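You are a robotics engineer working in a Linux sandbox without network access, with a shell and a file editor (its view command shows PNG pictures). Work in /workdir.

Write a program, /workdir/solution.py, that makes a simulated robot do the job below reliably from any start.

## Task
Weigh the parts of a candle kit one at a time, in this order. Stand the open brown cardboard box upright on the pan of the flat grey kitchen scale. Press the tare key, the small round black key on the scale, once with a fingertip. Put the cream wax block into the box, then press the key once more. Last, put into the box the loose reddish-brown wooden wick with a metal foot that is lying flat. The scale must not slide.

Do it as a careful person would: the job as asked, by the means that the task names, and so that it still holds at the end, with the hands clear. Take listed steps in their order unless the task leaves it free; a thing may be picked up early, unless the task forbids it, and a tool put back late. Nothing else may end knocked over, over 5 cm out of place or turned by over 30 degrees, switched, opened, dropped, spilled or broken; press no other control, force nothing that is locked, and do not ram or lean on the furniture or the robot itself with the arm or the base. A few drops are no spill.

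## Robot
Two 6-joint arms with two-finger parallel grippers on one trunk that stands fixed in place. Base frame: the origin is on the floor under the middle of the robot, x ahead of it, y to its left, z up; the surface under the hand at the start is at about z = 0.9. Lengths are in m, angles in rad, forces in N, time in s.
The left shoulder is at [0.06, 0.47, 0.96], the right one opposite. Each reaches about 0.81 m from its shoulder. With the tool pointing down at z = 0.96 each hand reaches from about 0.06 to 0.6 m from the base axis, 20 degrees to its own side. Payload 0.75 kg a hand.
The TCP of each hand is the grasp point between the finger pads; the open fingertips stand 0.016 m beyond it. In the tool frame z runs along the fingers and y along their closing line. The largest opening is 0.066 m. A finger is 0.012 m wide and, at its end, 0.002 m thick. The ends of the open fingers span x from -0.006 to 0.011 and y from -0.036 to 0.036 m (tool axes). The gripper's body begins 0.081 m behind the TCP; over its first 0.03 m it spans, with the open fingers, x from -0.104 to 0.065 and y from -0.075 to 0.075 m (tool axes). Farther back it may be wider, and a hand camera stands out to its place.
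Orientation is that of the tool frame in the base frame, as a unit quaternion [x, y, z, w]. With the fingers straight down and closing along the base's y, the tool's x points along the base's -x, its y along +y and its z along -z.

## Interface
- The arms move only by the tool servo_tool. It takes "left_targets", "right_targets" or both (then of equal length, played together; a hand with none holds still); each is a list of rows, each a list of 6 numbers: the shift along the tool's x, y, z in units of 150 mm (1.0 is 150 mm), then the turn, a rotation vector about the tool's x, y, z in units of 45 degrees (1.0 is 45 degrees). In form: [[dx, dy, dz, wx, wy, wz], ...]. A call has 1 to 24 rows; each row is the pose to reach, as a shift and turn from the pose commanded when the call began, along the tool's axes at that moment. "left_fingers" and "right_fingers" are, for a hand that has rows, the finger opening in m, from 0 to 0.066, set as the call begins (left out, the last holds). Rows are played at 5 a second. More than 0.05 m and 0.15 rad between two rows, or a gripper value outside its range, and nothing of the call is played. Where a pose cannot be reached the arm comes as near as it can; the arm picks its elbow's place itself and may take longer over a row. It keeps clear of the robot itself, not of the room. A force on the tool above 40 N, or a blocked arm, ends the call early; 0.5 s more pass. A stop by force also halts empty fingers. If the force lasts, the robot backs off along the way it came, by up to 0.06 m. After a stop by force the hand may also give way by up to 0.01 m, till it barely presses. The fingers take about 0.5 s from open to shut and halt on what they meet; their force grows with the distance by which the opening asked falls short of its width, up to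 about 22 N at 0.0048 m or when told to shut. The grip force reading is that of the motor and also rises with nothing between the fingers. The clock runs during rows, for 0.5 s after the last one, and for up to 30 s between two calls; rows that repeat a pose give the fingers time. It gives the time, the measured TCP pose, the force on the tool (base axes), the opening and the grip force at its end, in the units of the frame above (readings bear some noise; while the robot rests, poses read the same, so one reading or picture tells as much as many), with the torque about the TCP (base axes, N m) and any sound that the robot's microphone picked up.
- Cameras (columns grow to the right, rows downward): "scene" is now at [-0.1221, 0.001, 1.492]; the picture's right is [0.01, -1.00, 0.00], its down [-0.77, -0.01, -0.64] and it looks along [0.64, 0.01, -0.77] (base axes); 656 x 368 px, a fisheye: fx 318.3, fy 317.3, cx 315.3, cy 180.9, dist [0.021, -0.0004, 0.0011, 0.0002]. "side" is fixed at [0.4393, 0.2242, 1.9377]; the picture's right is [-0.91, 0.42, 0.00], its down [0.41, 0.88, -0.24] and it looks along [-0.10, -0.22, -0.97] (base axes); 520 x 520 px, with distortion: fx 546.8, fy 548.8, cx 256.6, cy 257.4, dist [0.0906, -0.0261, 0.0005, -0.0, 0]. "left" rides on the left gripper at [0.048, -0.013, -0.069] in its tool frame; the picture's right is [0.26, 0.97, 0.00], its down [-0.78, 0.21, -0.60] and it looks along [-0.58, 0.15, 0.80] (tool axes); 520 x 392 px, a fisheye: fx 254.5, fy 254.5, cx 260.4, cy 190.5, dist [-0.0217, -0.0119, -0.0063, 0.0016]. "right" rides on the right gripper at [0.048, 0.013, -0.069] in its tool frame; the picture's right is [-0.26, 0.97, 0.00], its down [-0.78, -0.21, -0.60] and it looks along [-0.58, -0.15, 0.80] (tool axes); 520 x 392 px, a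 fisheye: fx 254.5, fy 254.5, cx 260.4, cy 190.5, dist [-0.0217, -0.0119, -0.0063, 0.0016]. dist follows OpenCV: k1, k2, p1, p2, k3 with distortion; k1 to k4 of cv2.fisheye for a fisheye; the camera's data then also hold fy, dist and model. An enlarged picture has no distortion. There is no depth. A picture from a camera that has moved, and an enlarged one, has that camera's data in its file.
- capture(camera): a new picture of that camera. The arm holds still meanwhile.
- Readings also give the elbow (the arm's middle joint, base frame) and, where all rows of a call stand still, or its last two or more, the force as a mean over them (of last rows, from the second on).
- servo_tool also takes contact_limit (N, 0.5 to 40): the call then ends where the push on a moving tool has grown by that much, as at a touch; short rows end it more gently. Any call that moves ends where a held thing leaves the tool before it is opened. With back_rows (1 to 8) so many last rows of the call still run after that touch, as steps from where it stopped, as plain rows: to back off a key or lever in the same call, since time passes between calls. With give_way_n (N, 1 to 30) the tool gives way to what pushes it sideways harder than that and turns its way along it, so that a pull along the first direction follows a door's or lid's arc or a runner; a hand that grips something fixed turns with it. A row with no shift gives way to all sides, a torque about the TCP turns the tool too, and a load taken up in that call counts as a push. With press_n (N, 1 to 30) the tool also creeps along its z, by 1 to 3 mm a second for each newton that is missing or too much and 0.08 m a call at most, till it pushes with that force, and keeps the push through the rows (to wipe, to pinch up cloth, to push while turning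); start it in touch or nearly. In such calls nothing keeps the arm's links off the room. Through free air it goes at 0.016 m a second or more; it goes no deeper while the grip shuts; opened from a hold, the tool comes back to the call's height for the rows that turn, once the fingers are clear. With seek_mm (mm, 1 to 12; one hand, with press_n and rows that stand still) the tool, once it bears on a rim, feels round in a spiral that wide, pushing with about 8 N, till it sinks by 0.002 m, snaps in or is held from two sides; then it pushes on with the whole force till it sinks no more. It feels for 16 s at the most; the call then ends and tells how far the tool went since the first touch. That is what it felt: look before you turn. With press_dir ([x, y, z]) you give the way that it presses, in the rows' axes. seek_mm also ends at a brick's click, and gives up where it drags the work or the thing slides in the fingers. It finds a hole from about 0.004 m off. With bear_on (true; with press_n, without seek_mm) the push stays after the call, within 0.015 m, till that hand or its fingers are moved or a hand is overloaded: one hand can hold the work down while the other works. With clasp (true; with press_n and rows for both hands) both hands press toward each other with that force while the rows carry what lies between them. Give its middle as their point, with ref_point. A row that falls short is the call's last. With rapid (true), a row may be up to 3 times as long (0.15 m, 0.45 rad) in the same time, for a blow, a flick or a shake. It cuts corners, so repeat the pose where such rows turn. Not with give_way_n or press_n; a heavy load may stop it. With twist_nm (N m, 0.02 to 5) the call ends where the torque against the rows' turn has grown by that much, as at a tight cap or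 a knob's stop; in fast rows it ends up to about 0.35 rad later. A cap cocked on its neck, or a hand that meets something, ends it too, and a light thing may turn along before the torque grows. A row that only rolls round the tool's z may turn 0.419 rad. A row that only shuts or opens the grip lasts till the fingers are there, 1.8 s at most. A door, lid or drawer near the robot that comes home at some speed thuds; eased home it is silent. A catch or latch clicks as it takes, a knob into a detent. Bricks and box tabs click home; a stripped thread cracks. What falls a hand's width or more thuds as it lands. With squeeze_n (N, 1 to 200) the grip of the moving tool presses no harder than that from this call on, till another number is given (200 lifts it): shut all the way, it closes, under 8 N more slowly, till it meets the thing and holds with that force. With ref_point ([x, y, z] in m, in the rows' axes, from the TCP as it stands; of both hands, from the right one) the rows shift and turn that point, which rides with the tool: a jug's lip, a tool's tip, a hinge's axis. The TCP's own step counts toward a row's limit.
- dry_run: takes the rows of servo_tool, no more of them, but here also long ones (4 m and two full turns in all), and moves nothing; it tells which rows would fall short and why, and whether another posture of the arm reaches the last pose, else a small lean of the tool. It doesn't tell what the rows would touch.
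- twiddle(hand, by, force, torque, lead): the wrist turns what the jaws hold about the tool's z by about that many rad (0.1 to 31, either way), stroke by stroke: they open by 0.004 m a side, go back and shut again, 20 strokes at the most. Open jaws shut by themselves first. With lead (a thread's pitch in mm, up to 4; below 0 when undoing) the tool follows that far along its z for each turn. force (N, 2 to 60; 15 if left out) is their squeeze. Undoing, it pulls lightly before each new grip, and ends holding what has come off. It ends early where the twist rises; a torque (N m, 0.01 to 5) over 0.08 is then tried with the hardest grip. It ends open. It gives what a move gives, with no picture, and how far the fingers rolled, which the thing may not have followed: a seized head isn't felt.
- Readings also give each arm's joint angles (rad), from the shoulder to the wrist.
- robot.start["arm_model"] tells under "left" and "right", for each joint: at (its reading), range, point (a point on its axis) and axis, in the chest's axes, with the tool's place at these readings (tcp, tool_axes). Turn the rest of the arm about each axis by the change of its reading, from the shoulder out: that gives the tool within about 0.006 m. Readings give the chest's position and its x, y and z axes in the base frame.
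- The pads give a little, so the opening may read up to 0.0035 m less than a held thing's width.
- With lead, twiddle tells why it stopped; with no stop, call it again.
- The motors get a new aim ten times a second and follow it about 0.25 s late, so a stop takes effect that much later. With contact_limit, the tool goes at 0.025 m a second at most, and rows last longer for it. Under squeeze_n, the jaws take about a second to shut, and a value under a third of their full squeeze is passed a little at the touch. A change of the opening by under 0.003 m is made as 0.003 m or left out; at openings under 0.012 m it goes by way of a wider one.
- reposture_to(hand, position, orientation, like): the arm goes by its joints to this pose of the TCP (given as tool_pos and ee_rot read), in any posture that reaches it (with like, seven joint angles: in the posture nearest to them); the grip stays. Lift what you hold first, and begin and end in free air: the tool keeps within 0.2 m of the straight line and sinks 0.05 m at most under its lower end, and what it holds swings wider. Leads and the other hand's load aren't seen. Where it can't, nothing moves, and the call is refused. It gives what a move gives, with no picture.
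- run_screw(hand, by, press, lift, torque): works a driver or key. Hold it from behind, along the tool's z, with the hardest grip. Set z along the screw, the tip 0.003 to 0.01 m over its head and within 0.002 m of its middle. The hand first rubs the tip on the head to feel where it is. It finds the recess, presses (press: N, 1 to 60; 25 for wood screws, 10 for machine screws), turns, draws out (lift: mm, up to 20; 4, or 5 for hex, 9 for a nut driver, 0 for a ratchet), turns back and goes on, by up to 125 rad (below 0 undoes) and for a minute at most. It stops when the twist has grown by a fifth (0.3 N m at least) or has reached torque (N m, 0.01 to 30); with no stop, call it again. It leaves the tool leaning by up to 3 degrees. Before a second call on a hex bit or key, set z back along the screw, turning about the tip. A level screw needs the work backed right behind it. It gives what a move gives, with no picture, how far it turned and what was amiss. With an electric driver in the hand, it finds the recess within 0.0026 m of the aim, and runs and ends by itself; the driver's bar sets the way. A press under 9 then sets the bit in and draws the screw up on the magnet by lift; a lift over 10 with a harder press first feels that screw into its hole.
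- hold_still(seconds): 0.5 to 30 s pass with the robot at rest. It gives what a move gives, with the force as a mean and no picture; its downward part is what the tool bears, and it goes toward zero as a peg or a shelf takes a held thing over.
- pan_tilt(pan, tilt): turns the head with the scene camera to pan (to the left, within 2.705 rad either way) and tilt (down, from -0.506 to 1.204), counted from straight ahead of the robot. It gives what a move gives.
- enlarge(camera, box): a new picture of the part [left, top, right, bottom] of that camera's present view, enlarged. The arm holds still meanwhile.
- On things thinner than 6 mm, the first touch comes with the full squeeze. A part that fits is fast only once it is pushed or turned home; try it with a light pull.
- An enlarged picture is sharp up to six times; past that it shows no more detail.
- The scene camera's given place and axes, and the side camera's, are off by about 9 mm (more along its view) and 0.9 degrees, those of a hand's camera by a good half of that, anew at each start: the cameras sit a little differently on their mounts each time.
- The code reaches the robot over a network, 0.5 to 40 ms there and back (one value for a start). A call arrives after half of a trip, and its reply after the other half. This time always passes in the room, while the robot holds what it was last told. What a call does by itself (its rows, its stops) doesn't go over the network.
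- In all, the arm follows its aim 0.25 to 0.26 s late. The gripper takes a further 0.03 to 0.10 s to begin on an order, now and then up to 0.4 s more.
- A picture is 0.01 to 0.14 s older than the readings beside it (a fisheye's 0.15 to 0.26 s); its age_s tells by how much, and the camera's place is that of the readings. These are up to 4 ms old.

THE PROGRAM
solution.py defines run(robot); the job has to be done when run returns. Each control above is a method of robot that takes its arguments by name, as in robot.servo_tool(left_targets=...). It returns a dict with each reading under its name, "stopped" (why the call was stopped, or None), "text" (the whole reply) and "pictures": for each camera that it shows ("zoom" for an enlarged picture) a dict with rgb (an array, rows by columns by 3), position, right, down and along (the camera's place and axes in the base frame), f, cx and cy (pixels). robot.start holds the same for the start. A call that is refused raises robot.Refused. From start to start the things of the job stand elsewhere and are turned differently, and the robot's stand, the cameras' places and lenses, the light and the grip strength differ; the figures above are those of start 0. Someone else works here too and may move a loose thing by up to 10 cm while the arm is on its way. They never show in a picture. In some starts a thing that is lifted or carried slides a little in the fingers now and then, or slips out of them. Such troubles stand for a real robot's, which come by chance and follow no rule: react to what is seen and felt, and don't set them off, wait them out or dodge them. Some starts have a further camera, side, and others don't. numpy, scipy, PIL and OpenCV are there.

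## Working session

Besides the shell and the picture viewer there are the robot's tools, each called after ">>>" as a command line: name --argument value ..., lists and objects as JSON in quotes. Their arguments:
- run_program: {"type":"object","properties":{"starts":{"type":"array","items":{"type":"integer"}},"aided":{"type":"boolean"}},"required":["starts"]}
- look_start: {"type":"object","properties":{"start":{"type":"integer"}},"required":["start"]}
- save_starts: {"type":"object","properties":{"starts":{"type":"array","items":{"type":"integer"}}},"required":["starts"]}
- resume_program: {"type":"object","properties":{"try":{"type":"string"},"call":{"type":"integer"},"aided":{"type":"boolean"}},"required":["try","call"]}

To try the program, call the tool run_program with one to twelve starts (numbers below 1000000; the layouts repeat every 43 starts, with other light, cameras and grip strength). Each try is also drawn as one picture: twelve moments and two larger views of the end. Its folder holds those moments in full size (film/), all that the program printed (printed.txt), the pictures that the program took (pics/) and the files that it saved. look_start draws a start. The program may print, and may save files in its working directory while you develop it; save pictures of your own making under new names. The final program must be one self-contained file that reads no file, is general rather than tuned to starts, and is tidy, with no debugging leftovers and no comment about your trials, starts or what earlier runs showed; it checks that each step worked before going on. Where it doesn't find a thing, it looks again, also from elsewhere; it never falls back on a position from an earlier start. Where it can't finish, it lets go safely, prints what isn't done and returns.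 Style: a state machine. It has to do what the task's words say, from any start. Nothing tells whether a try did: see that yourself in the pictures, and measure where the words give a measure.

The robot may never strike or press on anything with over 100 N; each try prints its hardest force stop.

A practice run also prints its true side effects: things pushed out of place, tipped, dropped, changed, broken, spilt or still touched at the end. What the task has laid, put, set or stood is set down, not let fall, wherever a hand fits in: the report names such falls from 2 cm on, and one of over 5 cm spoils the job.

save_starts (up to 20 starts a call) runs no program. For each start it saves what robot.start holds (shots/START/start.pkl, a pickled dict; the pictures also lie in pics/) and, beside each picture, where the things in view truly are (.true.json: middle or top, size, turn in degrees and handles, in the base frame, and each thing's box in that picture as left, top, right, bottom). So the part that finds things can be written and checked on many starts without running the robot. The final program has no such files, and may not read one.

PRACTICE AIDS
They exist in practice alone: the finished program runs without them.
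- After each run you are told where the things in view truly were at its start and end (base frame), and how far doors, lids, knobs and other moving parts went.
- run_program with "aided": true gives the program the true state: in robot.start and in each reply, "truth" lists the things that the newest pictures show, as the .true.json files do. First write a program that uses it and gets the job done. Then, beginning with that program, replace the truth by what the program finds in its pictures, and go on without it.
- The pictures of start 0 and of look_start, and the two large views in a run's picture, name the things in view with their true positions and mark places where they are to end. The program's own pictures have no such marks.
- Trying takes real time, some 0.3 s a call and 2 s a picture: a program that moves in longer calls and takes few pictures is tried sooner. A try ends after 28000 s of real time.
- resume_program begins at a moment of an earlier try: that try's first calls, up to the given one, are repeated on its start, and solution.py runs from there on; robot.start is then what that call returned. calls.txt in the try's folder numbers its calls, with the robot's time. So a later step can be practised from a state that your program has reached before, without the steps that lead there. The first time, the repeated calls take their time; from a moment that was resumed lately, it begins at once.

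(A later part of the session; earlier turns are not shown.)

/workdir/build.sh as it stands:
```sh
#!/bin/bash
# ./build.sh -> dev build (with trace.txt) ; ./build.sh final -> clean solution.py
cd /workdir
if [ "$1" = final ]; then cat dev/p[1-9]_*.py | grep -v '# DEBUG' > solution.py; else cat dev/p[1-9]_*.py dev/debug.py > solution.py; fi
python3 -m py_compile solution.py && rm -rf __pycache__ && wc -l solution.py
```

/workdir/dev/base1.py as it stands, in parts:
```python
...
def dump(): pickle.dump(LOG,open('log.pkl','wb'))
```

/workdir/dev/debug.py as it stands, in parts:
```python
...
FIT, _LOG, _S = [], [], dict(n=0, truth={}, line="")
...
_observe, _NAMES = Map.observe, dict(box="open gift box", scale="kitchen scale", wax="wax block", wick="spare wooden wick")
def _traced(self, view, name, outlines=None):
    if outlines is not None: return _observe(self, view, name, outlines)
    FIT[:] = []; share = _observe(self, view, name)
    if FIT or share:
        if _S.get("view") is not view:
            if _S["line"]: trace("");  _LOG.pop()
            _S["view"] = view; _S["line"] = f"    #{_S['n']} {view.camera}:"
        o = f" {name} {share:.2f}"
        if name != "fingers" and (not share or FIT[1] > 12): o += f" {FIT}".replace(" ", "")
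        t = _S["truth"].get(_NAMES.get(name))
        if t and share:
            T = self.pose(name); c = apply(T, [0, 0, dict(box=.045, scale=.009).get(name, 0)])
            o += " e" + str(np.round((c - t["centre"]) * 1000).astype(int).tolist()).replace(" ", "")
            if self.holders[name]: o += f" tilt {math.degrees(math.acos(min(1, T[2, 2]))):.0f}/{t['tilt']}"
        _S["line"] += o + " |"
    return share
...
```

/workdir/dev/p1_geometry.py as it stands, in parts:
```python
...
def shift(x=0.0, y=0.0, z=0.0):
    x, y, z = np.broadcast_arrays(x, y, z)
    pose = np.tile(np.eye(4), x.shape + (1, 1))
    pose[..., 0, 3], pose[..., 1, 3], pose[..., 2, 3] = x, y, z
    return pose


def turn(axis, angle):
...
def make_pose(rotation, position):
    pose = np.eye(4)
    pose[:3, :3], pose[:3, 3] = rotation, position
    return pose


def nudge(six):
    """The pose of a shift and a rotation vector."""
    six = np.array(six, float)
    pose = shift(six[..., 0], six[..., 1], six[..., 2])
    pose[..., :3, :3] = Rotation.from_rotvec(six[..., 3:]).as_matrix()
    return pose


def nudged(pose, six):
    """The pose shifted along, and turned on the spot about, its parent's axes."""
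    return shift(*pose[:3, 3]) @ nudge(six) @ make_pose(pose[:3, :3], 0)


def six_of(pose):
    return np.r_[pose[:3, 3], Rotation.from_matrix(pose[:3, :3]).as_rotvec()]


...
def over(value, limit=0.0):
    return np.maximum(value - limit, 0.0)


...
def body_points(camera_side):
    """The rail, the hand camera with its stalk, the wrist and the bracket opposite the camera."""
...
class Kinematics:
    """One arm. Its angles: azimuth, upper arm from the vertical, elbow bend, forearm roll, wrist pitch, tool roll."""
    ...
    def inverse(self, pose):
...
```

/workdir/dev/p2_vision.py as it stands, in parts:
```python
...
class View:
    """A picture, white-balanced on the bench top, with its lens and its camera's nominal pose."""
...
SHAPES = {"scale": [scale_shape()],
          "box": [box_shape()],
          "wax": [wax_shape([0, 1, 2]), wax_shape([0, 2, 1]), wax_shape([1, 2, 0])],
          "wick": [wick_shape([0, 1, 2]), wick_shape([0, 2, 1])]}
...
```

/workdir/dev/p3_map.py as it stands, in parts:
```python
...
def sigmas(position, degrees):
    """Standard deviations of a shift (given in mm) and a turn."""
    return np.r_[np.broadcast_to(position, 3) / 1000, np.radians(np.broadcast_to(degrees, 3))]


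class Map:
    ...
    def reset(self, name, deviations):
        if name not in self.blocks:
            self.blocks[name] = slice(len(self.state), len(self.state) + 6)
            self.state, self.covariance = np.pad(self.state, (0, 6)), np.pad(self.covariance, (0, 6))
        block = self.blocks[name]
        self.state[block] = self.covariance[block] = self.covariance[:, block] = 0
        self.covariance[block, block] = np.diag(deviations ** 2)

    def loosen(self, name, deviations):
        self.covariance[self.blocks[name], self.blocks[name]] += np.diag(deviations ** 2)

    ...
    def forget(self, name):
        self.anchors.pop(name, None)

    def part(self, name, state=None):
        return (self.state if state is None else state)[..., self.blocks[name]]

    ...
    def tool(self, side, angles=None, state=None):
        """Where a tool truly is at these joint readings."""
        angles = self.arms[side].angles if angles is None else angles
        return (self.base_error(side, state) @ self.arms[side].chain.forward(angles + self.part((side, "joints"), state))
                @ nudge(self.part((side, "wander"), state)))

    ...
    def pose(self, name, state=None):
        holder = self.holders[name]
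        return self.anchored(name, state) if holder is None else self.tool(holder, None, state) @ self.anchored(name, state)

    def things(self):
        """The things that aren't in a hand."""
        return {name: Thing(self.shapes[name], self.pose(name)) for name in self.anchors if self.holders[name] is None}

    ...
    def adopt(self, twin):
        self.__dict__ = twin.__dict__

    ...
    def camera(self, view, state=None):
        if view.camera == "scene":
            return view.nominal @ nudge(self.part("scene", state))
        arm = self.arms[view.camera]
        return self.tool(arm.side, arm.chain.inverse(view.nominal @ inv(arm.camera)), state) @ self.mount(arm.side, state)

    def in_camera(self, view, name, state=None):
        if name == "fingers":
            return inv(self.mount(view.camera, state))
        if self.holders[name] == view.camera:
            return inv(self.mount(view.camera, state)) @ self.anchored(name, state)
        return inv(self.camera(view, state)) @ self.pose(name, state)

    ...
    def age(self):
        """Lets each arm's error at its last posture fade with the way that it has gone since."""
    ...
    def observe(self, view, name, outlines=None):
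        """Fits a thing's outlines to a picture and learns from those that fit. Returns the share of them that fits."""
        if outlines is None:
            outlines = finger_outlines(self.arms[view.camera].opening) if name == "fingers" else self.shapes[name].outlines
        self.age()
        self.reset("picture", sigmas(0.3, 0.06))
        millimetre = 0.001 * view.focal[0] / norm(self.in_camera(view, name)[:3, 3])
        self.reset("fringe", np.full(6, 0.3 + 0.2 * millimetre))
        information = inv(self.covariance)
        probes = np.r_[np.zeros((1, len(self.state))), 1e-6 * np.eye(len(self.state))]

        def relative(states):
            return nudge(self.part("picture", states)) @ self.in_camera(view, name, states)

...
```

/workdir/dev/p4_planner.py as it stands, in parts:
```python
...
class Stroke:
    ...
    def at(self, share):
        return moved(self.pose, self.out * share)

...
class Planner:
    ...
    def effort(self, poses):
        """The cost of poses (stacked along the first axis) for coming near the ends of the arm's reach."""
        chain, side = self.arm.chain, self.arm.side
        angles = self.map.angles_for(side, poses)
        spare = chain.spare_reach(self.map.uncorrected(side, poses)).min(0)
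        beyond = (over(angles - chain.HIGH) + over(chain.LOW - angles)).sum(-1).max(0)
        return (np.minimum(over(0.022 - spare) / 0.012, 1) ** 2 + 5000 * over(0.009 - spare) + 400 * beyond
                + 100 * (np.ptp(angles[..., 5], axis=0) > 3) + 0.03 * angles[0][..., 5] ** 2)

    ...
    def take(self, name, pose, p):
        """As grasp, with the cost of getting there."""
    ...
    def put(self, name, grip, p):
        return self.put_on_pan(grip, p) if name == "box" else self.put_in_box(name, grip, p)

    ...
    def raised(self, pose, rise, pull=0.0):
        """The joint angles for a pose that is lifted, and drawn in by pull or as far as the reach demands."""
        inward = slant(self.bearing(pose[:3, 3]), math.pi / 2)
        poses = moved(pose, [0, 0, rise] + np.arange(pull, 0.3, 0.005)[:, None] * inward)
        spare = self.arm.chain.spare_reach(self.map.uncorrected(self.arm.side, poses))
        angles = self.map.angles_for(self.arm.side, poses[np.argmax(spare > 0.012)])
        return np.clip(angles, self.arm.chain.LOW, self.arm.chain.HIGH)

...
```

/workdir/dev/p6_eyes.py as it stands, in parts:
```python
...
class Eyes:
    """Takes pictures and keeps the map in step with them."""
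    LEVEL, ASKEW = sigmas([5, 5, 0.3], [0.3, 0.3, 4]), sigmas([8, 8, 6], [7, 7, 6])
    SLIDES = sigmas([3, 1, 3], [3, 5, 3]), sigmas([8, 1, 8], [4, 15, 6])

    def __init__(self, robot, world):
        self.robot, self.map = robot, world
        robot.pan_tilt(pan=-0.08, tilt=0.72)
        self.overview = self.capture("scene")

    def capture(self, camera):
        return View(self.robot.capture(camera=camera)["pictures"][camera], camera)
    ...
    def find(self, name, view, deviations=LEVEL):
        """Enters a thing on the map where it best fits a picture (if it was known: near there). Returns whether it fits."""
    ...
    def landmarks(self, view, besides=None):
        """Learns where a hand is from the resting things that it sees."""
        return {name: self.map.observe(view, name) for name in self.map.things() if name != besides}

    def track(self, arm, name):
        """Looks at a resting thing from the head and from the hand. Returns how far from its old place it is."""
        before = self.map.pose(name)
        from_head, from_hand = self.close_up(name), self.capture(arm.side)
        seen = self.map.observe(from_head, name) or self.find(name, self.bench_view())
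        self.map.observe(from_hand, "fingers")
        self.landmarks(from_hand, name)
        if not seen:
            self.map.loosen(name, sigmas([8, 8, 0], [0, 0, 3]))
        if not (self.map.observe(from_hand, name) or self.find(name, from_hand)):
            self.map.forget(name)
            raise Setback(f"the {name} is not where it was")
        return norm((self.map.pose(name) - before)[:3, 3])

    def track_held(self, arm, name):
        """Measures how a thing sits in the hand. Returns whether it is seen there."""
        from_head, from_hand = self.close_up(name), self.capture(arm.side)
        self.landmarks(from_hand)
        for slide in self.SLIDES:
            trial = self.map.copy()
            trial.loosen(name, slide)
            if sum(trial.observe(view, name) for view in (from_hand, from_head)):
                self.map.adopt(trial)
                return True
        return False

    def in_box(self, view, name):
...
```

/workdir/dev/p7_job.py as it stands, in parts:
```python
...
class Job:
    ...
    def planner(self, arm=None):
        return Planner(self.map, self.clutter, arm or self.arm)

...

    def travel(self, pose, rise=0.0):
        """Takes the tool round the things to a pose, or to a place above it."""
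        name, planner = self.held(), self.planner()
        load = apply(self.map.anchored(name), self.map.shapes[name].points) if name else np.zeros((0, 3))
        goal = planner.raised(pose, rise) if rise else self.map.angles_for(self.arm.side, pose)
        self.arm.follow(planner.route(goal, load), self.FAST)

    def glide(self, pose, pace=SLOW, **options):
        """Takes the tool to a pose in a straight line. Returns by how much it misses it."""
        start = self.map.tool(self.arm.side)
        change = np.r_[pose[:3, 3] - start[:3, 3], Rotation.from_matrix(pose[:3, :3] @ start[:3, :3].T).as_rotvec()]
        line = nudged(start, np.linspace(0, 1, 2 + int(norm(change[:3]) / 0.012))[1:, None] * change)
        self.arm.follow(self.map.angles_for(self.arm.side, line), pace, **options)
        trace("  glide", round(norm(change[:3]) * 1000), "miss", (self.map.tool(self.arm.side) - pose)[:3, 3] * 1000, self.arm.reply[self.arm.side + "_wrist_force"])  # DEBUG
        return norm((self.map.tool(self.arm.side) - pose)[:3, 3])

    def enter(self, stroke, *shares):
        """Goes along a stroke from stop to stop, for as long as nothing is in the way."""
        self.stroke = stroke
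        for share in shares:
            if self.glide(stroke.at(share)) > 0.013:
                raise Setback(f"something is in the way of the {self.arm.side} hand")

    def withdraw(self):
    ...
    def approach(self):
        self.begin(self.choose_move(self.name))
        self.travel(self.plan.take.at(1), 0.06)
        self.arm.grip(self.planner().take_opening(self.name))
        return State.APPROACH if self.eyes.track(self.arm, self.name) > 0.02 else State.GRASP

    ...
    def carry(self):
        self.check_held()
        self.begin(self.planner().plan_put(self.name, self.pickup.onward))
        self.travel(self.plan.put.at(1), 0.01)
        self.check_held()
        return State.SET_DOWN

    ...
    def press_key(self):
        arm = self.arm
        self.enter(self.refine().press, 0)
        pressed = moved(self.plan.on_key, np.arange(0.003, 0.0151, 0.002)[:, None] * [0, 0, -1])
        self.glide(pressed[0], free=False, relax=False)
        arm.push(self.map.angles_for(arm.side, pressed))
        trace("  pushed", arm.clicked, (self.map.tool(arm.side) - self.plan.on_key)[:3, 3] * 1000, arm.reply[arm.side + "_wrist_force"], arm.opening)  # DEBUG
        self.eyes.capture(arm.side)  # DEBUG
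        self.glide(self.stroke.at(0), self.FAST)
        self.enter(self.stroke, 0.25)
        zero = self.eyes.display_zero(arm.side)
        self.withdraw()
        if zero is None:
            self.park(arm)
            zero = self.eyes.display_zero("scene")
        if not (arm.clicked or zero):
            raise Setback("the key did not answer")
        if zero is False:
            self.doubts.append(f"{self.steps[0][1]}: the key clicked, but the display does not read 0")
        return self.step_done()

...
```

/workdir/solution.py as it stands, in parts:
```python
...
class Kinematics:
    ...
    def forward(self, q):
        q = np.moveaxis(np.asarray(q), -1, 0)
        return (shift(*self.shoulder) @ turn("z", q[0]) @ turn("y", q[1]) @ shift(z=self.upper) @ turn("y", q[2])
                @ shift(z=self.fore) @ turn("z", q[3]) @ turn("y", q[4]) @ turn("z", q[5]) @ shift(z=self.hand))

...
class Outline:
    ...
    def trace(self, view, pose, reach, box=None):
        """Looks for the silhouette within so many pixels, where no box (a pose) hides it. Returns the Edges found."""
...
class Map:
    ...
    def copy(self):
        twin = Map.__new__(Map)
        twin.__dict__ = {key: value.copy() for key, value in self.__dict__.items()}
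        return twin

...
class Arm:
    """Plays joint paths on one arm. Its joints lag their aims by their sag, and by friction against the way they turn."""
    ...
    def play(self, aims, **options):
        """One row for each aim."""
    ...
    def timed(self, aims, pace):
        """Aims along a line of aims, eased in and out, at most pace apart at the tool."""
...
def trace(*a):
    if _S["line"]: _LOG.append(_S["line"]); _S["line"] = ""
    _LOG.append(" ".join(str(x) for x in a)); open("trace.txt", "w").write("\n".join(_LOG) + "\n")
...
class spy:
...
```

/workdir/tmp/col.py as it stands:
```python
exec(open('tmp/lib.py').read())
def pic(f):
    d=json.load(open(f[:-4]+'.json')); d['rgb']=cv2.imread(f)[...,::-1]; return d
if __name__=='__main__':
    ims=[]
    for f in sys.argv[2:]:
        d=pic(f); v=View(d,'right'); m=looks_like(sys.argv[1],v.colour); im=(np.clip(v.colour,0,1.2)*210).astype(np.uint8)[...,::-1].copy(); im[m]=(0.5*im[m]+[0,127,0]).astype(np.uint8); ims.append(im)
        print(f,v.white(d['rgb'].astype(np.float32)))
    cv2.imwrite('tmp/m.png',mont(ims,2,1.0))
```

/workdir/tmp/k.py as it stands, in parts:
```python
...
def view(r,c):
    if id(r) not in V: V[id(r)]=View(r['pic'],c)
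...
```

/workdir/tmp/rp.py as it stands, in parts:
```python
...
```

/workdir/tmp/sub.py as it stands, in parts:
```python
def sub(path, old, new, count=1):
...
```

```bash
cd /workdir; ./build.sh; cat > dev/x_ik.py <<'EOF'
def run(robot):
    robot = spy(robot)
    arm = Arm(robot, "right"); ch = arm.chain
    arm.aim = arm.angles.copy()
    def go(q, rows=None, hold=2):
        try:
            A = arm.timed(np.vstack([arm.aim, q]), 0.03) if rows is None else np.linspace(arm.aim, q, rows + 1)[1:]
            arm.play(np.vstack([A] + [q] * hold))
        except Setback as e:
            arm.aim = arm.angles.copy(); trace("STOP")
        trace(np.round(q[:3], 3).tolist(), "lag", ((arm.angles - q) * 1000).round().astype(int), np.round(arm.reply["right_wrist_force"]).astype(int), ((ch.forward(arm.angles) - ch.forward(q))[:3, 3] * 1000).round(1))
    q = np.array([0.0, 0.75, 0.66, 0.0, 1.1, 0.0]); go(q)
    trace("singular")
    for d in [-1] * 8 + [0, 0] + [1] * 8:
        q = q + d * 0.04 * np.array([0, -.5, 1, 0, -.5, 0]); go(q, 1)
    q = np.array([0.0, 0.8, 0.42, 0.0, 1.1, 0.0]); go(q)
    trace("shoulder")
    for d in [1] * 5 + [0] + [-1] * 7 + [0] + [1] * 5:
        q = q + d * 0.015 * np.array([0, 1, 0, 0, 0, 0]); go(q, 1)
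    trace("elbow")
    for d in [1] * 4 + [0] + [-1] * 6 + [0] + [1] * 4:
        q = q + d * 0.015 * np.array([0, 0, 1, 0, 0, 0]); go(q, 1)
EOF
cat dev/x_ik.py >> solution.py
```

```text
1631 solution.py
```

>>> run_program --starts '[109]' --aided true

```text
start 109: the program ran to its end; ended at 66 s after 55 calls; force stops 6, the hardest at 40 N; side effects: none; picture: runs/015_start109/film.png
truly, at the start (base frame, m): open gift box middle [0.407, 0.209, 0.945], turned 77.0 degrees; kitchen scale pan top [0.622, 0.062, 0.918], turned 107.0 degrees; kitchen scale tare button middle [0.705, 0.145, 0.919], slid to -0.0 (shut 0.0, open 0.002); wax block middle [0.659, -0.178, 0.914], turned 95.0 degrees; spare wooden wick middle [0.494, -0.15, 0.904], turned -90.0 degrees; kitchen scale middle [0.639, 0.067, 0.909], turned 107.0 degrees; thank-you card middle [0.605, -0.425, 0.9], turned -96.0 degrees; ink pad middle [0.599, -0.295, 0.907], turned -90.0 degrees; mould drawer middle [0.503, -0.41, 0.775], slid to 0.0 (shut 0.0, open 0.36)
truly, at the end (base frame, m): open gift box middle [0.407, 0.209, 0.945], turned 77.0 degrees; kitchen scale pan top [0.622, 0.062, 0.918], turned 107.0 degrees; kitchen scale tare button middle [0.705, 0.145, 0.919], slid to -0.0 (shut 0.0, open 0.002); wax block middle [0.659, -0.178, 0.914], turned 95.0 degrees; spare wooden wick middle [0.494, -0.15, 0.904], turned -90.0 degrees; kitchen scale middle [0.639, 0.067, 0.909], turned 107.0 degrees; small candle wick middle [0.736, -0.504, 0.973], turned to 0.0 degrees (shut -85.0, open 68.0); small candle middle [0.738, -0.503, 0.933], turned 10.0 degrees; wick bar middle [0.845, -0.466, 0.987], turned -91.0 degrees; wooden wick middle [0.845, -0.466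, 0.984], turned -91.0 degrees; fourth pin of the small stand middle [0.798, -0.451, 0.919], slid to 0.0 (shut -0.01, open 0.015); small candle mould middle [0.844, -0.463, 0.95], turned -104.0 degrees; large candle wick middle [0.82, -0.602, 0.982], turned to 0.0 degrees (shut -85.0, open 68.0); first pin of the small stand middle [0.833, -0.509, 0.919], slid to 0.0 (shut -0.01, open 0.015); small flat lid mould middle [0.673, -0.58, 0.905], turned -90.0 degrees; small stand spiral plate middle [0.845, -0.463, 0.912], turned to 0.0 degrees (shut -25.0, open 40.0)
truly, parts that move: kitchen scale tare button slides from 0 (shut) to 2 (open) mm: -0 at the start, -0 to -0 on the way, -0 at the end; mould drawer slides from 0 (shut) to 360 (open) mm: 0 at the start, 0 to 0 on the way, 0 at the end; small stand spiral plate turns from -25 (shut) to 40 (open) degrees: 0 at the start, 0 to 0 on the way, 0 at the end; ink pad lid turns from 0 (shut) to 180 (open) degrees: 180 at the start, 180 to 180 on the way, 180 at the end; small candle wick turns from -85 (shut) to 68 (open) degrees: 0 at the start, 0 to 0 on the way, 0 at the end; fourth pin of the small stand slides from -10 (shut) to 15 (open) mm: 0 at the start, 0 to 0 on the way, 0 at the end; large candle wick turns from -85 (shut) to 68 (open) degrees: 0 at the start, 0 to 0 on the way, 0 at the end; first pin of the small stand slides from -10 (shut) to 15 (open) mm: 0 at the start, 0 to 0 on the way, 0 at the end
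```

```bash
cd /workdir; cat $(ls -d runs/*_start109 | tail -1)/trace.txt | cut -c1-110
```

```text
[0.0, 0.75, 0.66] lag [ 2 -4  7 -3 12  2] [-23   0  -7] [-3.2  0.6 -2.3]
singular
[0.0, 0.77, 0.62] lag [ 2 -1  3 -3  8  2] [-31  -2 -12] [-1.8  0.4 -1.3]
[0.0, 0.79, 0.58] lag [ 2 -3  8 -3  5  2] [-32  -1 -13] [-1.9  0.6 -1.9]
[0.0, 0.81, 0.54] lag [ 2  5 -5 -3  9  2] [-33   0 -13] [-0.4  0.7 -2.4]
[0.0, 0.83, 0.5] lag [ 2  4 -5 -3 11  2] [-34   1 -13] [-0.9  0.7 -1.5]
[0.0, 0.85, 0.46] lag [ 2  0  1 -3  8  2] [-34   0 -14] [-1.4  0.6 -1.6]
[0.0, 0.87, 0.42] lag [ 2  5 -6 -1 11  2] [-36   0 -15] [-0.7  0.8 -1.9]
[0.0, 0.89, 0.38] lag [  1  11 -16  -1  15   1] [-35   1 -15] [ 0.   0.6 -2.1]
[0.0, 0.91, 0.34] lag [  1   7 -10  -1  13   1] [-36   0 -15] [-0.6  0.6 -1.8]
[0.0, 0.91, 0.34] lag [  1   8 -14  -1  15   1] [-32   0 -14] [-0.5  0.6 -1.6]
[0.0, 0.91, 0.34] lag [  1  10 -16  -1  17   1] [-30   0 -12] [-0.4  0.6 -1.5]
[0.0, 0.89, 0.38] lag [  1  28 -41   0  27   1] [17  1 10] [ 1.8  0.4 -4.6]
  !! 13 stopped in row 3 (right hand): the force on the tool passed its limit at 40 N (the readings are from a
STOP
[0.0, 0.87, 0.42] lag [  1  48 -16   0   9   1] [23  0 11] [  4.9   0.3 -25.3]
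  !! 14 stopped in row 3 (right hand): the force on the tool passed its limit at 40 N (the readings are from a
STOP
[0.0, 0.85, 0.46] lag [  0  29 -15   2  17   0] [-16   0  -6] [  1.8   0.3 -14.2]
[0.0, 0.83, 0.5] lag [ -1  50 -31   2  16   1] [34  0 10] [  5.7  -0.1 -21.2]
  !! 16 stopped in row 2 (right hand): the force on the tool passed its limit at 40 N (the readings are from a
STOP
[0.0, 0.81, 0.54] lag [ -2  53 -52   4  32   2] [-32   1 -13] [  5.6  -0.3 -16.2]
[0.0, 0.79, 0.58] lag [ -1  41 -11  -1   7   3] [36  0 11] [  4.3  -0.9 -22.2]
[0.0, 0.77, 0.62] lag [-2 40 -7  0  5  1] [36  0 10] [  4.1  -0.9 -22.4]
[0.0, 0.75, 0.66] lag [-1 40 -9 -2  7  2] [35  0  9] [  4.   -0.9 -21.7]
[0.0, 0.8, 0.42] lag [  0 -13  25  -5 -14   3] [-33   0 -16] [-1.3 -0.9 -0.3]
shoulder
[0.0, 0.815, 0.42] lag [  1  -9  19  -6 -13   3] [-32  -1 -16] [-0.6 -0.5 -0.2]
[0.0, 0.83, 0.42] lag [  0 -16  22  -3 -16   2] [-9  0 -1] [-1.4 -0.5  3.1]
[0.0, 0.845, 0.42] lag [  0 -11  21  -5 -15   3] [-28   0 -13] [-0.7 -0.7  0.4]
[0.0, 0.86, 0.42] lag [  1 -20  27  -6 -25   3] [4 0 8] [-0.8 -0.6  4.9]
[0.0, 0.875, 0.42] lag [  0 -11  21  -5 -12   3] [-35   0 -14] [-1.  -0.7  0.1]
[0.0, 0.875, 0.42] lag [  0 -13  25  -5 -17   3] [-32   0 -13] [-0.9 -0.7  0.3]
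[0.0, 0.86, 0.42] lag [  1   3  23  -5 -16   3] [-4 -1 -2] [ 1.2 -0.6 -9.4]
[0.0, 0.845, 0.42] lag [ 1 21 10 -6 -7  4] [10  1  2] [  3.3  -0.5 -17.3]
[0.0, 0.83, 0.42] lag [ 1 35 12 -6 -8  4] [ 3 -1 -6] [  5.6  -0.4 -26.5]
  !! 30 stopped in row 3 (right hand): the force on the tool passed its limit at 40 N (the readings are from a
STOP
[0.0, 0.815, 0.42] lag [  0  29  17  -3 -15   3] [12  0  8] [  5.8  -0.3 -24.2]
[0.0, 0.8, 0.42] lag [ 1 39  0 -5  3  6] [15  0  0] [  6.1  -0.2 -25.7]
  !! 32 stopped in row 3 (right hand): the force on the tool passed its limit at 40 N (the readings are from a
STOP
[0.0, 0.785, 0.42] lag [ 0 34 -6 -1  9  2] [-28   0 -15] [  5.   -0.1 -20.8]
  !! 33 stopped in row 3 (right hand): the force on the tool passed its limit at 40 N (the readings are from a
STOP
[0.0, 0.77, 0.42] lag [  0  26  15  -3 -12   2] [-11  -2  -5] [  6.2  -0.5 -21.4]
[0.0, 0.77, 0.42] lag [ 1 28  3 -4 -2  5] [-11   1 -12] [  5.6  -0.4 -19.1]
[0.0, 0.785, 0.42] lag [ 0 13  3 -1 -1  2] [-21   0 -15] [  2.5  -0.4 -10. ]
[0.0, 0.8, 0.42] lag [  0   0  12  -1 -10   2] [-9  1 -5] [ 1.  -0.2 -3.2]
[0.0, 0.815, 0.42] lag [  0   2 -16   0  10   2] [-26   0 -11] [-0.5 -0.4  3.9]
[0.0, 0.83, 0.42] lag [ -1   0 -14   0   6   2] [-27   0 -12] [-0.3 -0.5  5. ]
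[0.0, 0.845, 0.42] lag [  0  -1 -14  -4   6   4] [ 1 -1  4] [-0.3 -0.8  5.8]
elbow
[0.0, 0.845, 0.435] lag [  1   1 -22  -4   8   4] [ 7 -1  8] [0.2 0.1 7.8]
[0.0, 0.845, 0.45] lag [ 3 -1  7 -8 -6  6] [-13   0  -7] [ 0.4  0.8 -1.3]
[0.0, 0.845, 0.465] lag [ 4 -1 -7 -7 -1  5] [-12   0  -4] [0.5 1.2 3.9]
[0.0, 0.845, 0.48] lag [  4   3 -21  -7   6   5] [ 9 -1  8] [1.  1.2 6.1]
[0.0, 0.845, 0.48] lag [  3   6 -25  -7  10   4] [ 7 -1  8] [1.1 1.  5.4]
[0.0, 0.845, 0.465] lag [ 4  5 -8 -7  9  4] [-28   0 -12] [-0.2  1.1 -0.9]
[0.0, 0.845, 0.45] lag [ 4  5  3 -7  2  5] [-27  -1 -12] [ 0.1  1.3 -4.6]
[0.0, 0.845, 0.435] lag [  3   3 -10  -2   6   3] [-35   1 -16] [0.1 1.4 1.5]
[0.0, 0.845, 0.42] lag [ 2  7 -7 -3  9  5] [4 1 4] [ 0.1  1.1 -3.1]
[0.0, 0.845, 0.405] lag [ 2  5 13  1  1  2] [-13   0  -9] [-0.   1.2 -8.7]
[0.0, 0.845, 0.39] lag [ 1  7 -8  0 13  3] [-29   1 -16] [-0.3  0.8 -3.1]
[0.0, 0.845, 0.39] lag [ 1  5 -5  0 10  3] [-26   0 -13] [-0.3  0.7 -2.7]
[0.0, 0.845, 0.405] lag [ 1 10 -3  0  4  3] [21  0 11] [ 1.1  0.8 -5.4]
[0.0, 0.845, 0.42] lag [  1   6  18   1 -11   3] [26  1 10] [  1.4   0.5 -10.5]
[0.0, 0.845, 0.435] lag [  1   8  35   0 -19   5] [34  0 12] [  1.5   0.4 -17.2]
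[0.0, 0.845, 0.45] lag [ 0  8 12 -4 -6  5] [-6  0 -6] [ 1.2 -0.5 -9.8]
```

```bash
cd /workdir
cat > dev/p5_arm.py <<'EOF'


# ---------------------------------------------------------------- moving

class Setback(Exception):
    """A step did not go as planned."""


class Arm:
    """Plays joint paths on one arm. Its joints lag their aims by their sag, and by friction against the way they turn."""
    SAG, SAG_PER_LEVER = np.array([0, -8, 2, 0, 1.5, 0]) / 1000, np.array([0, 40, 0, 50, 29, 0]) / 1000
    FRICTION, FRICTION_PER_LEVER = np.array([2.2, 6.5, 6, 1.8, 2.7, 2.9]) / 1000, np.array([0, 24, 0, 0, 0, 0]) / 1000
    ROW_UNITS, MOST_BIAS = np.repeat([0.15, math.pi / 4], 3), np.repeat([0.01, 0.02], 3)

    def __init__(self, robot, side):
        self.robot, self.side, self.chain = robot, side, Kinematics(robot.start, side)
        self.read(robot.start)
        self.command, self.bias, self.clicked = self.pose, np.zeros(6), False
        self.camera = inv(self.pose) @ View(robot.start["pictures"][side], side).nominal
        self.body = body_points(np.sign(self.camera[1, 3]))

    def read(self, reply):
        self.pose = make_pose(Rotation.from_quat(reply[f"{self.side}_ee_rot"]).as_matrix(), reply[f"{self.side}_tool_pos"])
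        self.angles = self.chain.inverse(self.pose)
        self.opening, self.stopped = reply[f"{self.side}_grip_width"], reply.get("stopped")
        self.reply = reply  # DEBUG

    @property
    def aim(self):
        """The joint angles that the present command stands for."""
        return self.chain.inverse(nudged(self.command, self.bias))

    def lag(self, angles, ways):
        heights = (self.chain.forward(angles[..., None, :] + 1e-3 * np.eye(7, 6)) @ [0, 0, -0.1, 1])[..., 2]
        levers = (heights[..., 6:] - heights[..., :6]) / 1e-3
        return self.SAG + self.SAG_PER_LEVER * levers - ways * (self.FRICTION + self.FRICTION_PER_LEVER * np.abs(levers))

    def play(self, aims, **options):
        """One row for each aim."""
        for first in range(0, len(aims), 24):
            poses = nudged(self.chain.forward(aims[first:first + 24]), -self.bias)
            rows = [(six_of(row) / self.ROW_UNITS).tolist() for row in inv(self.command) @ poses]
            reply = self.robot.servo_tool(**{f"{self.side}_targets": rows}, **options)
            self.read(reply)
            self.command = self.pose if self.stopped else poses[-1]
            self.clicked |= "click" in (reply.get("heard") or "")
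            if self.stopped:
                raise Setback(f"the {self.side} arm was stopped ({self.stopped})")

    def grip(self, opening):
        self.play(np.tile(self.aim, (4, 1)), **{f"{self.side}_fingers": float(opening)})

    def push(self, path):
        """Steps the aim along a path of joint angles until a click is heard, and one step more."""
        for step in np.diff(path, axis=0):
            home = self.clicked
            with suppress(Setback):
                self.play(np.tile(self.aim + step, (2, 1)))
            if home:
                break

    def timed(self, aims, pace):
        """Aims along a line of aims, eased in and out, at most pace apart at the tool."""
        dense = np.concatenate([aims[:1]] + [np.linspace(a, b, 13)[1:] for a, b in zip(aims, aims[1:])])
        poses = self.chain.forward(dense)
        steps = inv(poses[:-1]) @ poses[1:]
        turns = Rotation.from_matrix(steps[:, :3, :3]).magnitude()
        way = np.r_[0, np.cumsum(np.maximum(norm(steps[:, :3, 3], axis=1), 0.3 * turns) + 1e-9)]
        count = math.ceil(way[-1] / pace)
        speeds = np.minimum(np.minimum(np.arange(count + 3), np.arange(count + 3)[::-1]) + 0.5, 2.5) ** 1.5
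        speeds = speeds if count > 2 else np.ones(count)
        marks = way[-1] * np.cumsum(speeds) / speeds.sum()
        return np.stack([np.interp(marks, way, column) for column in dense.T], 1)

    def lead(self, path, pace, relax):
        """Plays the aims that lead the readings along a path of joint angles, and learns from what they miss it by."""
        steps = np.diff(path, axis=0)
        ways = np.sign(steps) * (np.abs(steps) > 1e-4)
        legs = np.stack([path[:-1] - self.lag(path[:-1], ways), path[1:] - self.lag(path[1:], ways)], 1)[np.any(ways, 1)]
        if len(legs):
            aims = self.timed(np.vstack([self.aim, legs.reshape(-1, 6)]), pace)
            self.play(np.vstack([aims, aims[-1], aims[-1], path[-1] - self.lag(path[-1], 0) if relax else aims[-1]]))
            miss = difference(self.pose, self.chain.forward(path[-1]))
            self.bias = np.clip(self.bias + 0.6 * miss, -self.MOST_BIAS, self.MOST_BIAS)

    def follow(self, path, pace, relax=True):
        """Goes along a path. Friction alone can trip the force stop of a stretched arm, which goes on while it gains."""
        stalls = 0
        while True:
            path = np.vstack([self.angles, path])
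            try:
                return self.lead(path, pace, relax)
            except Setback:
                off, lengths = norm(path - self.angles, axis=1), norm(np.diff(path, axis=0), axis=1)
                leg = np.argmin(off[:-1] + off[1:] - lengths)
                stalls += lengths[:leg + 1].sum() - off[leg + 1] < 0.008
                if "force" not in self.stopped or self.angles[2] > 1.0 or stalls > 3:
                    raise
                path = path[leg + 1:]
EOF
python3 - <<'EOF'
exec(open('tmp/sub.py').read())
sub('dev/p1_geometry.py','''    return shift(*pose[:3, 3]) @ nudge(six) @ make_pose(pose[:3, :3], 0)
''','''    change = nudge(six)
    result = change @ pose
    result[..., :3, 3] = change[..., :3, 3] + pose[..., :3, 3]
    return result


def difference(pose, other):
    """What nudges the other pose onto this one."""
    return np.r_[pose[:3, 3] - other[:3, 3], Rotation.from_matrix(pose[:3, :3] @ other[:3, :3].T).as_rotvec()]
''')
P='dev/p7_job.py'
sub(P,'''    def travel(self, pose, rise=0.0):
        """Takes the tool round the things to a pose, or to a place above it."""''','''    def travel(self, pose, back=0.0):
        """Takes the tool round the things to a pose, or to a place so far behind it."""''')
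sub(P,'goal = planner.raised(pose, rise) if rise else','goal = planner.raised(pose @ shift(z=-back), 0.0) if back else')
sub(P,'''    def glide(self, pose, pace=SLOW, **options):''','''    def glide(self, pose, pace=SLOW, relax=True):''')
sub(P,'''        change = np.r_[pose[:3, 3] - start[:3, 3], Rotation.from_matrix(pose[:3, :3] @ start[:3, :3].T).as_rotvec()]
''','''        change = difference(pose, start)
''')
sub(P,'pace, **options)','pace, relax)')
sub(P,'''            if self.glide(stroke.at(share)) > 0.013:
                raise Setback(f"something is in the way of the {self.arm.side} hand")
''','''            miss = self.glide(stroke.at(share))
            if miss > (0.003 if share == 0 else 0.008):
                miss = self.glide(stroke.at(share))
            if miss > 0.013:
                raise Setback(f"something is in the way of the {self.arm.side} hand")
''')
sub(P,'self.glide(pressed[0], free=False, relax=False)','self.glide(pressed[0], relax=False)')
sub(P,'self.travel(self.plan.take.at(1), 0.06)','self.travel(self.plan.take.at(1), 0.07)')
sub(P,'self.travel(self.plan.put.at(1), 0.01)','self.travel(self.plan.put.at(1), 0.012)')
sub('dev/p4_planner.py','poses[np.argmax(spare > 0.012)]','poses[np.argmax(spare > 0.018)]')
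sub('dev/p4_planner.py','np.minimum(over(0.022 - spare) / 0.012, 1) ** 2 + 5000','1.5 * np.minimum(over(0.034 - spare) / 0.025, 1) ** 2 + 5000')
P='dev/p3_map.py'
sub(P,'self.reset("picture", sigmas(0.3, 0.06))','self.reset("picture", sigmas(0.4, 0.4))')
sub(P,'return nudge(self.part("picture", states)) @ self.in_camera(view, name, states)','return self.in_camera(view, name, states) @ nudge(self.part("picture", states))')
P='dev/p6_eyes.py'
sub(P,'''        return {name: self.map.observe(view, name) for name in self.map.things() if name != besides}
''','''        for name in sorted(self.map.things(), key=lambda name: norm(self.map.in_camera(view, name)[:3, 3])):
            if name != besides:
                self.map.observe(view, name)

    def refit(self, name, views, block, leeways):
        """Fits a thing to pictures, with more and more leeway for one block of the map. Returns whether it fits."""
        for leeway in leeways:
            trial = self.map.copy()
            trial.age()
            trial.loosen(block, leeway)
            if sum(trial.observe(view, name) for view in views):
                self.map.adopt(trial)
                return True
        return False
''')
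sub(P,'''        self.landmarks(from_hand, name)
        if not seen:
            self.map.loosen(name, sigmas([8, 8, 0], [0, 0, 3]))
        if not (self.map.observe(from_hand, name) or self.find(name, from_hand)):
            self.map.forget(name)
''','''        if seen:
            seen = self.refit(name, [from_hand], (arm.side, "wander"), self.STRAYS)
            self.landmarks(from_hand, name)
        else:
            self.landmarks(from_hand, name)
            seen = self.refit(name, [from_hand], name, self.SHOVES) or self.find(name, from_hand)
        if not seen:
            self.map.forget(name)
''')
sub(P,'''        for slide in self.SLIDES:
            trial = self.map.copy()
            trial.loosen(name, slide)
            if sum(trial.observe(view, name) for view in (from_hand, from_head)):
                self.map.adopt(trial)
                return True
        return False
''','''        return self.refit(name, [from_hand, from_head], name, self.SLIDES)
''')
sub(P,'''    SLIDES = ''','''    STRAYS = sigmas(0, 0), sigmas(5, 1.5)
    SHOVES = sigmas([3, 3, 0], [0, 0, 2]), sigmas([10, 10, 0], [0, 0, 5])
    SLIDES = ''')
# recorder
s=open('dev/debug.py').read()
s=s.replace('''    FIT[:] = []; share = _observe(self, view, name)
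''','''    before = {k: (v.copy() if k != "shapes" else {n: SHAPES[n].index(x) for n, x in v.items()}) for k, v in self.__dict__.items() if k != "arms"}
    FIT[:] = []; share = _observe(self, view, name)
    _REC.append(dict(n=_S["n"], view=view.number, camera=view.camera, name=name, map=before, share=share, fit=list(FIT), truth=_S["truth"],
                     arms={s: (a.angles, a.opening, a.camera) for s, a in self.arms.items()}))
''')
s+='''_REC, _VIEWS, _view_init = [], [], View.__init__
def _recorded(self, picture, camera):
    _view_init(self, picture, camera); self.number = len(_VIEWS)
    _VIEWS.append(dict(picture, n=_S["n"], rgb=cv2.imencode(".png", np.asarray(picture["rgb"]))[1]))
View.__init__ = _recorded
_run = run
def run(robot):
    try: _run(robot)
    finally:
        trace("END"); _pickle.dump((_REC, _VIEWS), open("rec.pkl", "wb"))
'''
open('dev/debug.py','w').write(s)
EOF
./build.sh; df -h /workdir | tail -1; du -sh runs
```

```text
1679 solution.py
/dev/vda        252G  2.4G   79G   3% /
698M	runs
```

>>> run_program --starts '[109,103,127,121]' --aided true

```text
start 109: the program ran to its end; ended at 544 s after 240 calls; force stops 7, the hardest at 40 N; side effects: none; picture: runs/016_start109/film.png
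truly, at the start (base frame, m): open gift box middle [0.407, 0.209, 0.945], turned 77.0 degrees; kitchen scale pan top [0.622, 0.062, 0.918], turned 107.0 degrees; kitchen scale tare button middle [0.705, 0.145, 0.919], slid to -0.0 (shut 0.0, open 0.002); wax block middle [0.659, -0.178, 0.914], turned 95.0 degrees; spare wooden wick middle [0.494, -0.15, 0.904], turned -90.0 degrees; kitchen scale middle [0.639, 0.067, 0.909], turned 107.0 degrees; thank-you card middle [0.605, -0.425, 0.9], turned -96.0 degrees; ink pad middle [0.599, -0.295, 0.907], turned -90.0 degrees; mould drawer middle [0.503, -0.41, 0.775], slid to 0.0 (shut 0.0, open 0.36)
truly, at the end (base frame, m): open gift box middle [0.622, 0.062, 0.963], turned 17.0 degrees; kitchen scale pan top [0.622, 0.062, 0.918], turned 107.0 degrees; kitchen scale tare button middle [0.705, 0.145, 0.919], slid to -0.0 (shut 0.0, open 0.002); wax block middle [0.64, 0.053, 0.936], turned 114.0 degrees; spare wooden wick middle [0.624, 0.046, 0.954], turned 99.0 degrees; kitchen scale middle [0.639, 0.067, 0.909], turned 107.0 degrees
truly, parts that move: kitchen scale tare button slides from 0 (shut) to 2 (open) mm: -0 at the start, -0 to 2 on the way, -0 at the end; mould drawer slides from 0 (shut) to 360 (open) mm: 0 at the start, 0 to 0 on the way, 0 at the end; wick drawer slides from 0 (shut) to 360 (open) mm: 0 at the start, 0 to 0 on the way, 0 at the end; wax tap turns from 0 (shut) to 90 (open) degrees: 0 at the start, 0 to 0 on the way, 0 at the end; melter heat dial turns from 0 (shut) to 180 (open) degrees: 0 at the start, 0 to 0 on the way, 0 at the end; melter switch turns from 0 (shut) to 50 (open) degrees: -0 at the start, -0 to -0 on the way, -0 at the end; ink pad lid turns from 0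 (shut) to 180 (open) degrees: 180 at the start, 180 to 180 on the way, 180 at the end; fragrance pump slides from 0 (shut) to 13 (open) mm: -0 at the start, -0 to -0 on the way, -0 at the end
Done: stand the box on the pan
Setback in AIM_AT_KEY: the box is not where it was
Done: tare the box
Done: put the wax into the box
Done: tare the wax
Done: put the wick into the box

start 103: the program ran to its end; ended at 432 s after 192 calls; force stops 0; side effects: none; picture: runs/016_start103/film.png
truly, at the start (base frame, m): open gift box middle [0.373, 0.23, 0.945], turned 11.0 degrees; kitchen scale pan top [0.604, 0.019, 0.918], turned 161.0 degrees; kitchen scale tare button middle [0.587, 0.135, 0.919], slid to -0.0 (shut 0.0, open 0.002); wax block middle [0.578, -0.221, 0.914], turned 176.0 degrees; spare wooden wick middle [0.444, -0.2, 0.904], turned -90.0 degrees; kitchen scale middle [0.61, 0.036, 0.909], turned 161.0 degrees; thank-you card middle [0.555, -0.475, 0.9], turned -96.0 degrees; ink pad middle [0.549, -0.345, 0.907], turned -90.0 degrees; wax tap middle [0.67, 0.308, 1.118], turned to 0.0 degrees (shut 0.0, open 90.0); mould drawer middle [0.453, -0.46, 0.775], slid to 0.0 (shut 0.0, open 0.36); ink pad lid middle [0.622, -0.345, 0.903], turned to 180.0 degrees (shut 0.0, open 180.0); small flat lid mould middle [0.623, -0.63, 0.905], turned -90.0 degrees; wick drawer middle [0.453, 0.12, 0.775], slid to 0.0 (shut 0.0, open 0.36)
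truly, at the end (base frame, m): open gift box middle [0.606, 0.018, 0.963], turned -19.0 degrees; kitchen scale pan top [0.604, 0.019, 0.918], turned 161.0 degrees; kitchen scale tare button middle [0.587, 0.135, 0.919], slid to -0.0 (shut 0.0, open 0.002); wax block middle [0.615, 0.013, 0.936], turned 155.0 degrees; spare wooden wick middle [0.599, 0.003, 0.95], turned -144.0 degrees; kitchen scale middle [0.61, 0.036, 0.909], turned 161.0 degrees; thank-you card middle [0.555, -0.475, 0.9], turned -96.0 degrees
truly, parts that move: kitchen scale tare button slides from 0 (shut) to 2 (open) mm: -0 at the start, -0 to 2 on the way, -0 at the end; wax tap turns from 0 (shut) to 90 (open) degrees: 0 at the start, 0 to 0 on the way, 0 at the end; mould drawer slides from 0 (shut) to 360 (open) mm: 0 at the start, 0 to 0 on the way, 0 at the end; ink pad lid turns from 0 (shut) to 180 (open) degrees: 180 at the start, 180 to 180 on the way, 180 at the end; wick drawer slides from 0 (shut) to 360 (open) mm: 0 at the start, 0 to 0 on the way, 0 at the end; melter switch turns from 0 (shut) to 50 (open) degrees: -0 at the start, -0 to -0 on the way, -0 at the end; melter heat dial turns from 0 (shut) to 180 (open) degrees: 0 at the start, 0 to 0 on the way, 0 at the end; fragrance pump slides from 0 (shut) to 13 (open) mm: -0 at the start, -0 to -0 on the way, -0 at the end
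Done: stand the box on the pan
Done: tare the box
Done: put the wax into the box
Done: tare the wax
Setback in CHECK_PLACE: the wick is not seen in the box
Done: put the wick into the box
In doubt: tare the box: the key clicked, but the display does not read 0
In doubt: tare the wax: the key clicked, but the display does not read 0

start 127: the program ran to its end; ended at 429 s after 186 calls; force stops 0; side effects: none; picture: runs/016_start127/film.png
truly, at the start (base frame, m): open gift box middle [0.541, 0.24, 0.945], turned -81.0 degrees; kitchen scale pan top [0.595, -0.038, 0.918], turned -94.0 degrees; kitchen scale tare button middle [0.487, -0.085, 0.919], slid to -0.0 (shut 0.0, open 0.002); wax block middle [0.669, -0.21, 0.914], turned -114.0 degrees; spare wooden wick middle [0.544, -0.2, 0.904], turned -90.0 degrees; kitchen scale middle [0.577, -0.037, 0.909], turned -94.0 degrees
truly, at the end (base frame, m): open gift box middle [0.594, -0.037, 0.963], turned -5.0 degrees; kitchen scale pan top [0.595, -0.038, 0.918], turned -94.0 degrees; kitchen scale tare button middle [0.487, -0.085, 0.919], slid to -0.0 (shut 0.0, open 0.002); wax block middle [0.608, -0.021, 0.936], turned 9.0 degrees; spare wooden wick middle [0.599, -0.042, 0.95], turned -147.0 degrees; kitchen scale middle [0.577, -0.037, 0.909], turned -94.0 degrees
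truly, parts that move: kitchen scale tare button slides from 0 (shut) to 2 (open) mm: -0 at the start, -0 to 2 on the way, -0 at the end; wax tap turns from 0 (shut) to 90 (open) degrees: 0 at the start, 0 to 0 on the way, 0 at the end; melter switch turns from 0 (shut) to 50 (open) degrees: -0 at the start, -0 to -0 on the way, -0 at the end; melter heat dial turns from 0 (shut) to 180 (open) degrees: 0 at the start, 0 to 0 on the way, 0 at the end; wick drawer slides from 0 (shut) to 360 (open) mm: 0 at the start, 0 to 0 on the way, 0 at the end; fragrance pump slides from 0 (shut) to 13 (open) mm: -0 at the start, -0 to -0 on the way, -0 at the end; ink pad lid turns from 0 (shut) to 180 (open) degrees: 180 at the start, 180 to 180 on the way, 180 at the end; mould drawer slides from 0 (shut) to 360 (open) mm: 0 at the start, 0 to 0 on the way, 0 at the end
Done: stand the box on the pan
Done: tare the box
Done: put the wax into the box
Done: tare the wax
Done: put the wick into the box

start 121: the program ran to its end; ended at 380 s after 188 calls; force stops 0; side effects: none; picture: runs/016_start121/film.png
truly, at the start (base frame, m): open gift box middle [0.476, 0.283, 0.945], turned -47.0 degrees; kitchen scale pan top [0.471, 0.069, 0.918], turned 87.0 degrees; kitchen scale tare button middle [0.578, 0.118, 0.919], slid to -0.0 (shut 0.0, open 0.002); wax block middle [0.641, -0.186, 0.914], turned 109.0 degrees; spare wooden wick middle [0.494, -0.15, 0.904], turned -90.0 degrees; kitchen scale middle [0.489, 0.068, 0.909], turned 87.0 degrees; thank-you card middle [0.605, -0.425, 0.9], turned -96.0 degrees; ink pad middle [0.599, -0.295, 0.907], turned -90.0 degrees; mould drawer middle [0.503, -0.41, 0.775], slid to 0.0 (shut 0.0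, open 0.36); wick drawer middle [0.503, 0.17, 0.775], slid to 0.0 (shut 0.0, open 0.36)
truly, at the end (base frame, m): open gift box middle [0.471, 0.066, 0.963], turned -93.0 degrees; kitchen scale pan top [0.471, 0.069, 0.918], turned 87.0 degrees; kitchen scale tare button middle [0.578, 0.118, 0.919], slid to -0.0 (shut 0.0, open 0.002); wax block middle [0.468, 0.067, 0.936], turned 178.0 degrees; spare wooden wick middle [0.472, 0.055, 0.96], turned -164.0 degrees; kitchen scale middle [0.489, 0.068, 0.909], turned 87.0 degrees
truly, parts that move: kitchen scale tare button slides from 0 (shut) to 2 (open) mm: -0 at the start, -0 to 2 on the way, -0 at the end; mould drawer slides from 0 (shut) to 360 (open) mm: 0 at the start, 0 to 0 on the way, 0 at the end; wick drawer slides from 0 (shut) to 360 (open) mm: 0 at the start, 0 to 0 on the way, 0 at the end; wax tap turns from 0 (shut) to 90 (open) degrees: 0 at the start, 0 to 0 on the way, 0 at the end; melter heat dial turns from 0 (shut) to 180 (open) degrees: 0 at the start, 0 to 0 on the way, 0 at the end; melter switch turns from 0 (shut) to 50 (open) degrees: -0 at the start, -0 to -0 on the way, -0 at the end; fragrance pump slides from 0 (shut) to 13 (open) mm: -0 at the start, -0 to -0 on the way, -0 at the end; ink pad lid turns from 0 (shut) to 180 (open) degrees: 180 at the start, 180 to 180 on the way, 180 at the end
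Done: stand the box on the pan
Done: tare the box
Done: put the wax into the box
Done: tare the wax
Done: put the wick into the box
In doubt: tare the box: the key clicked, but the display does not read 0
In doubt: tare the wax: the key clicked, but the display does not read 0
```

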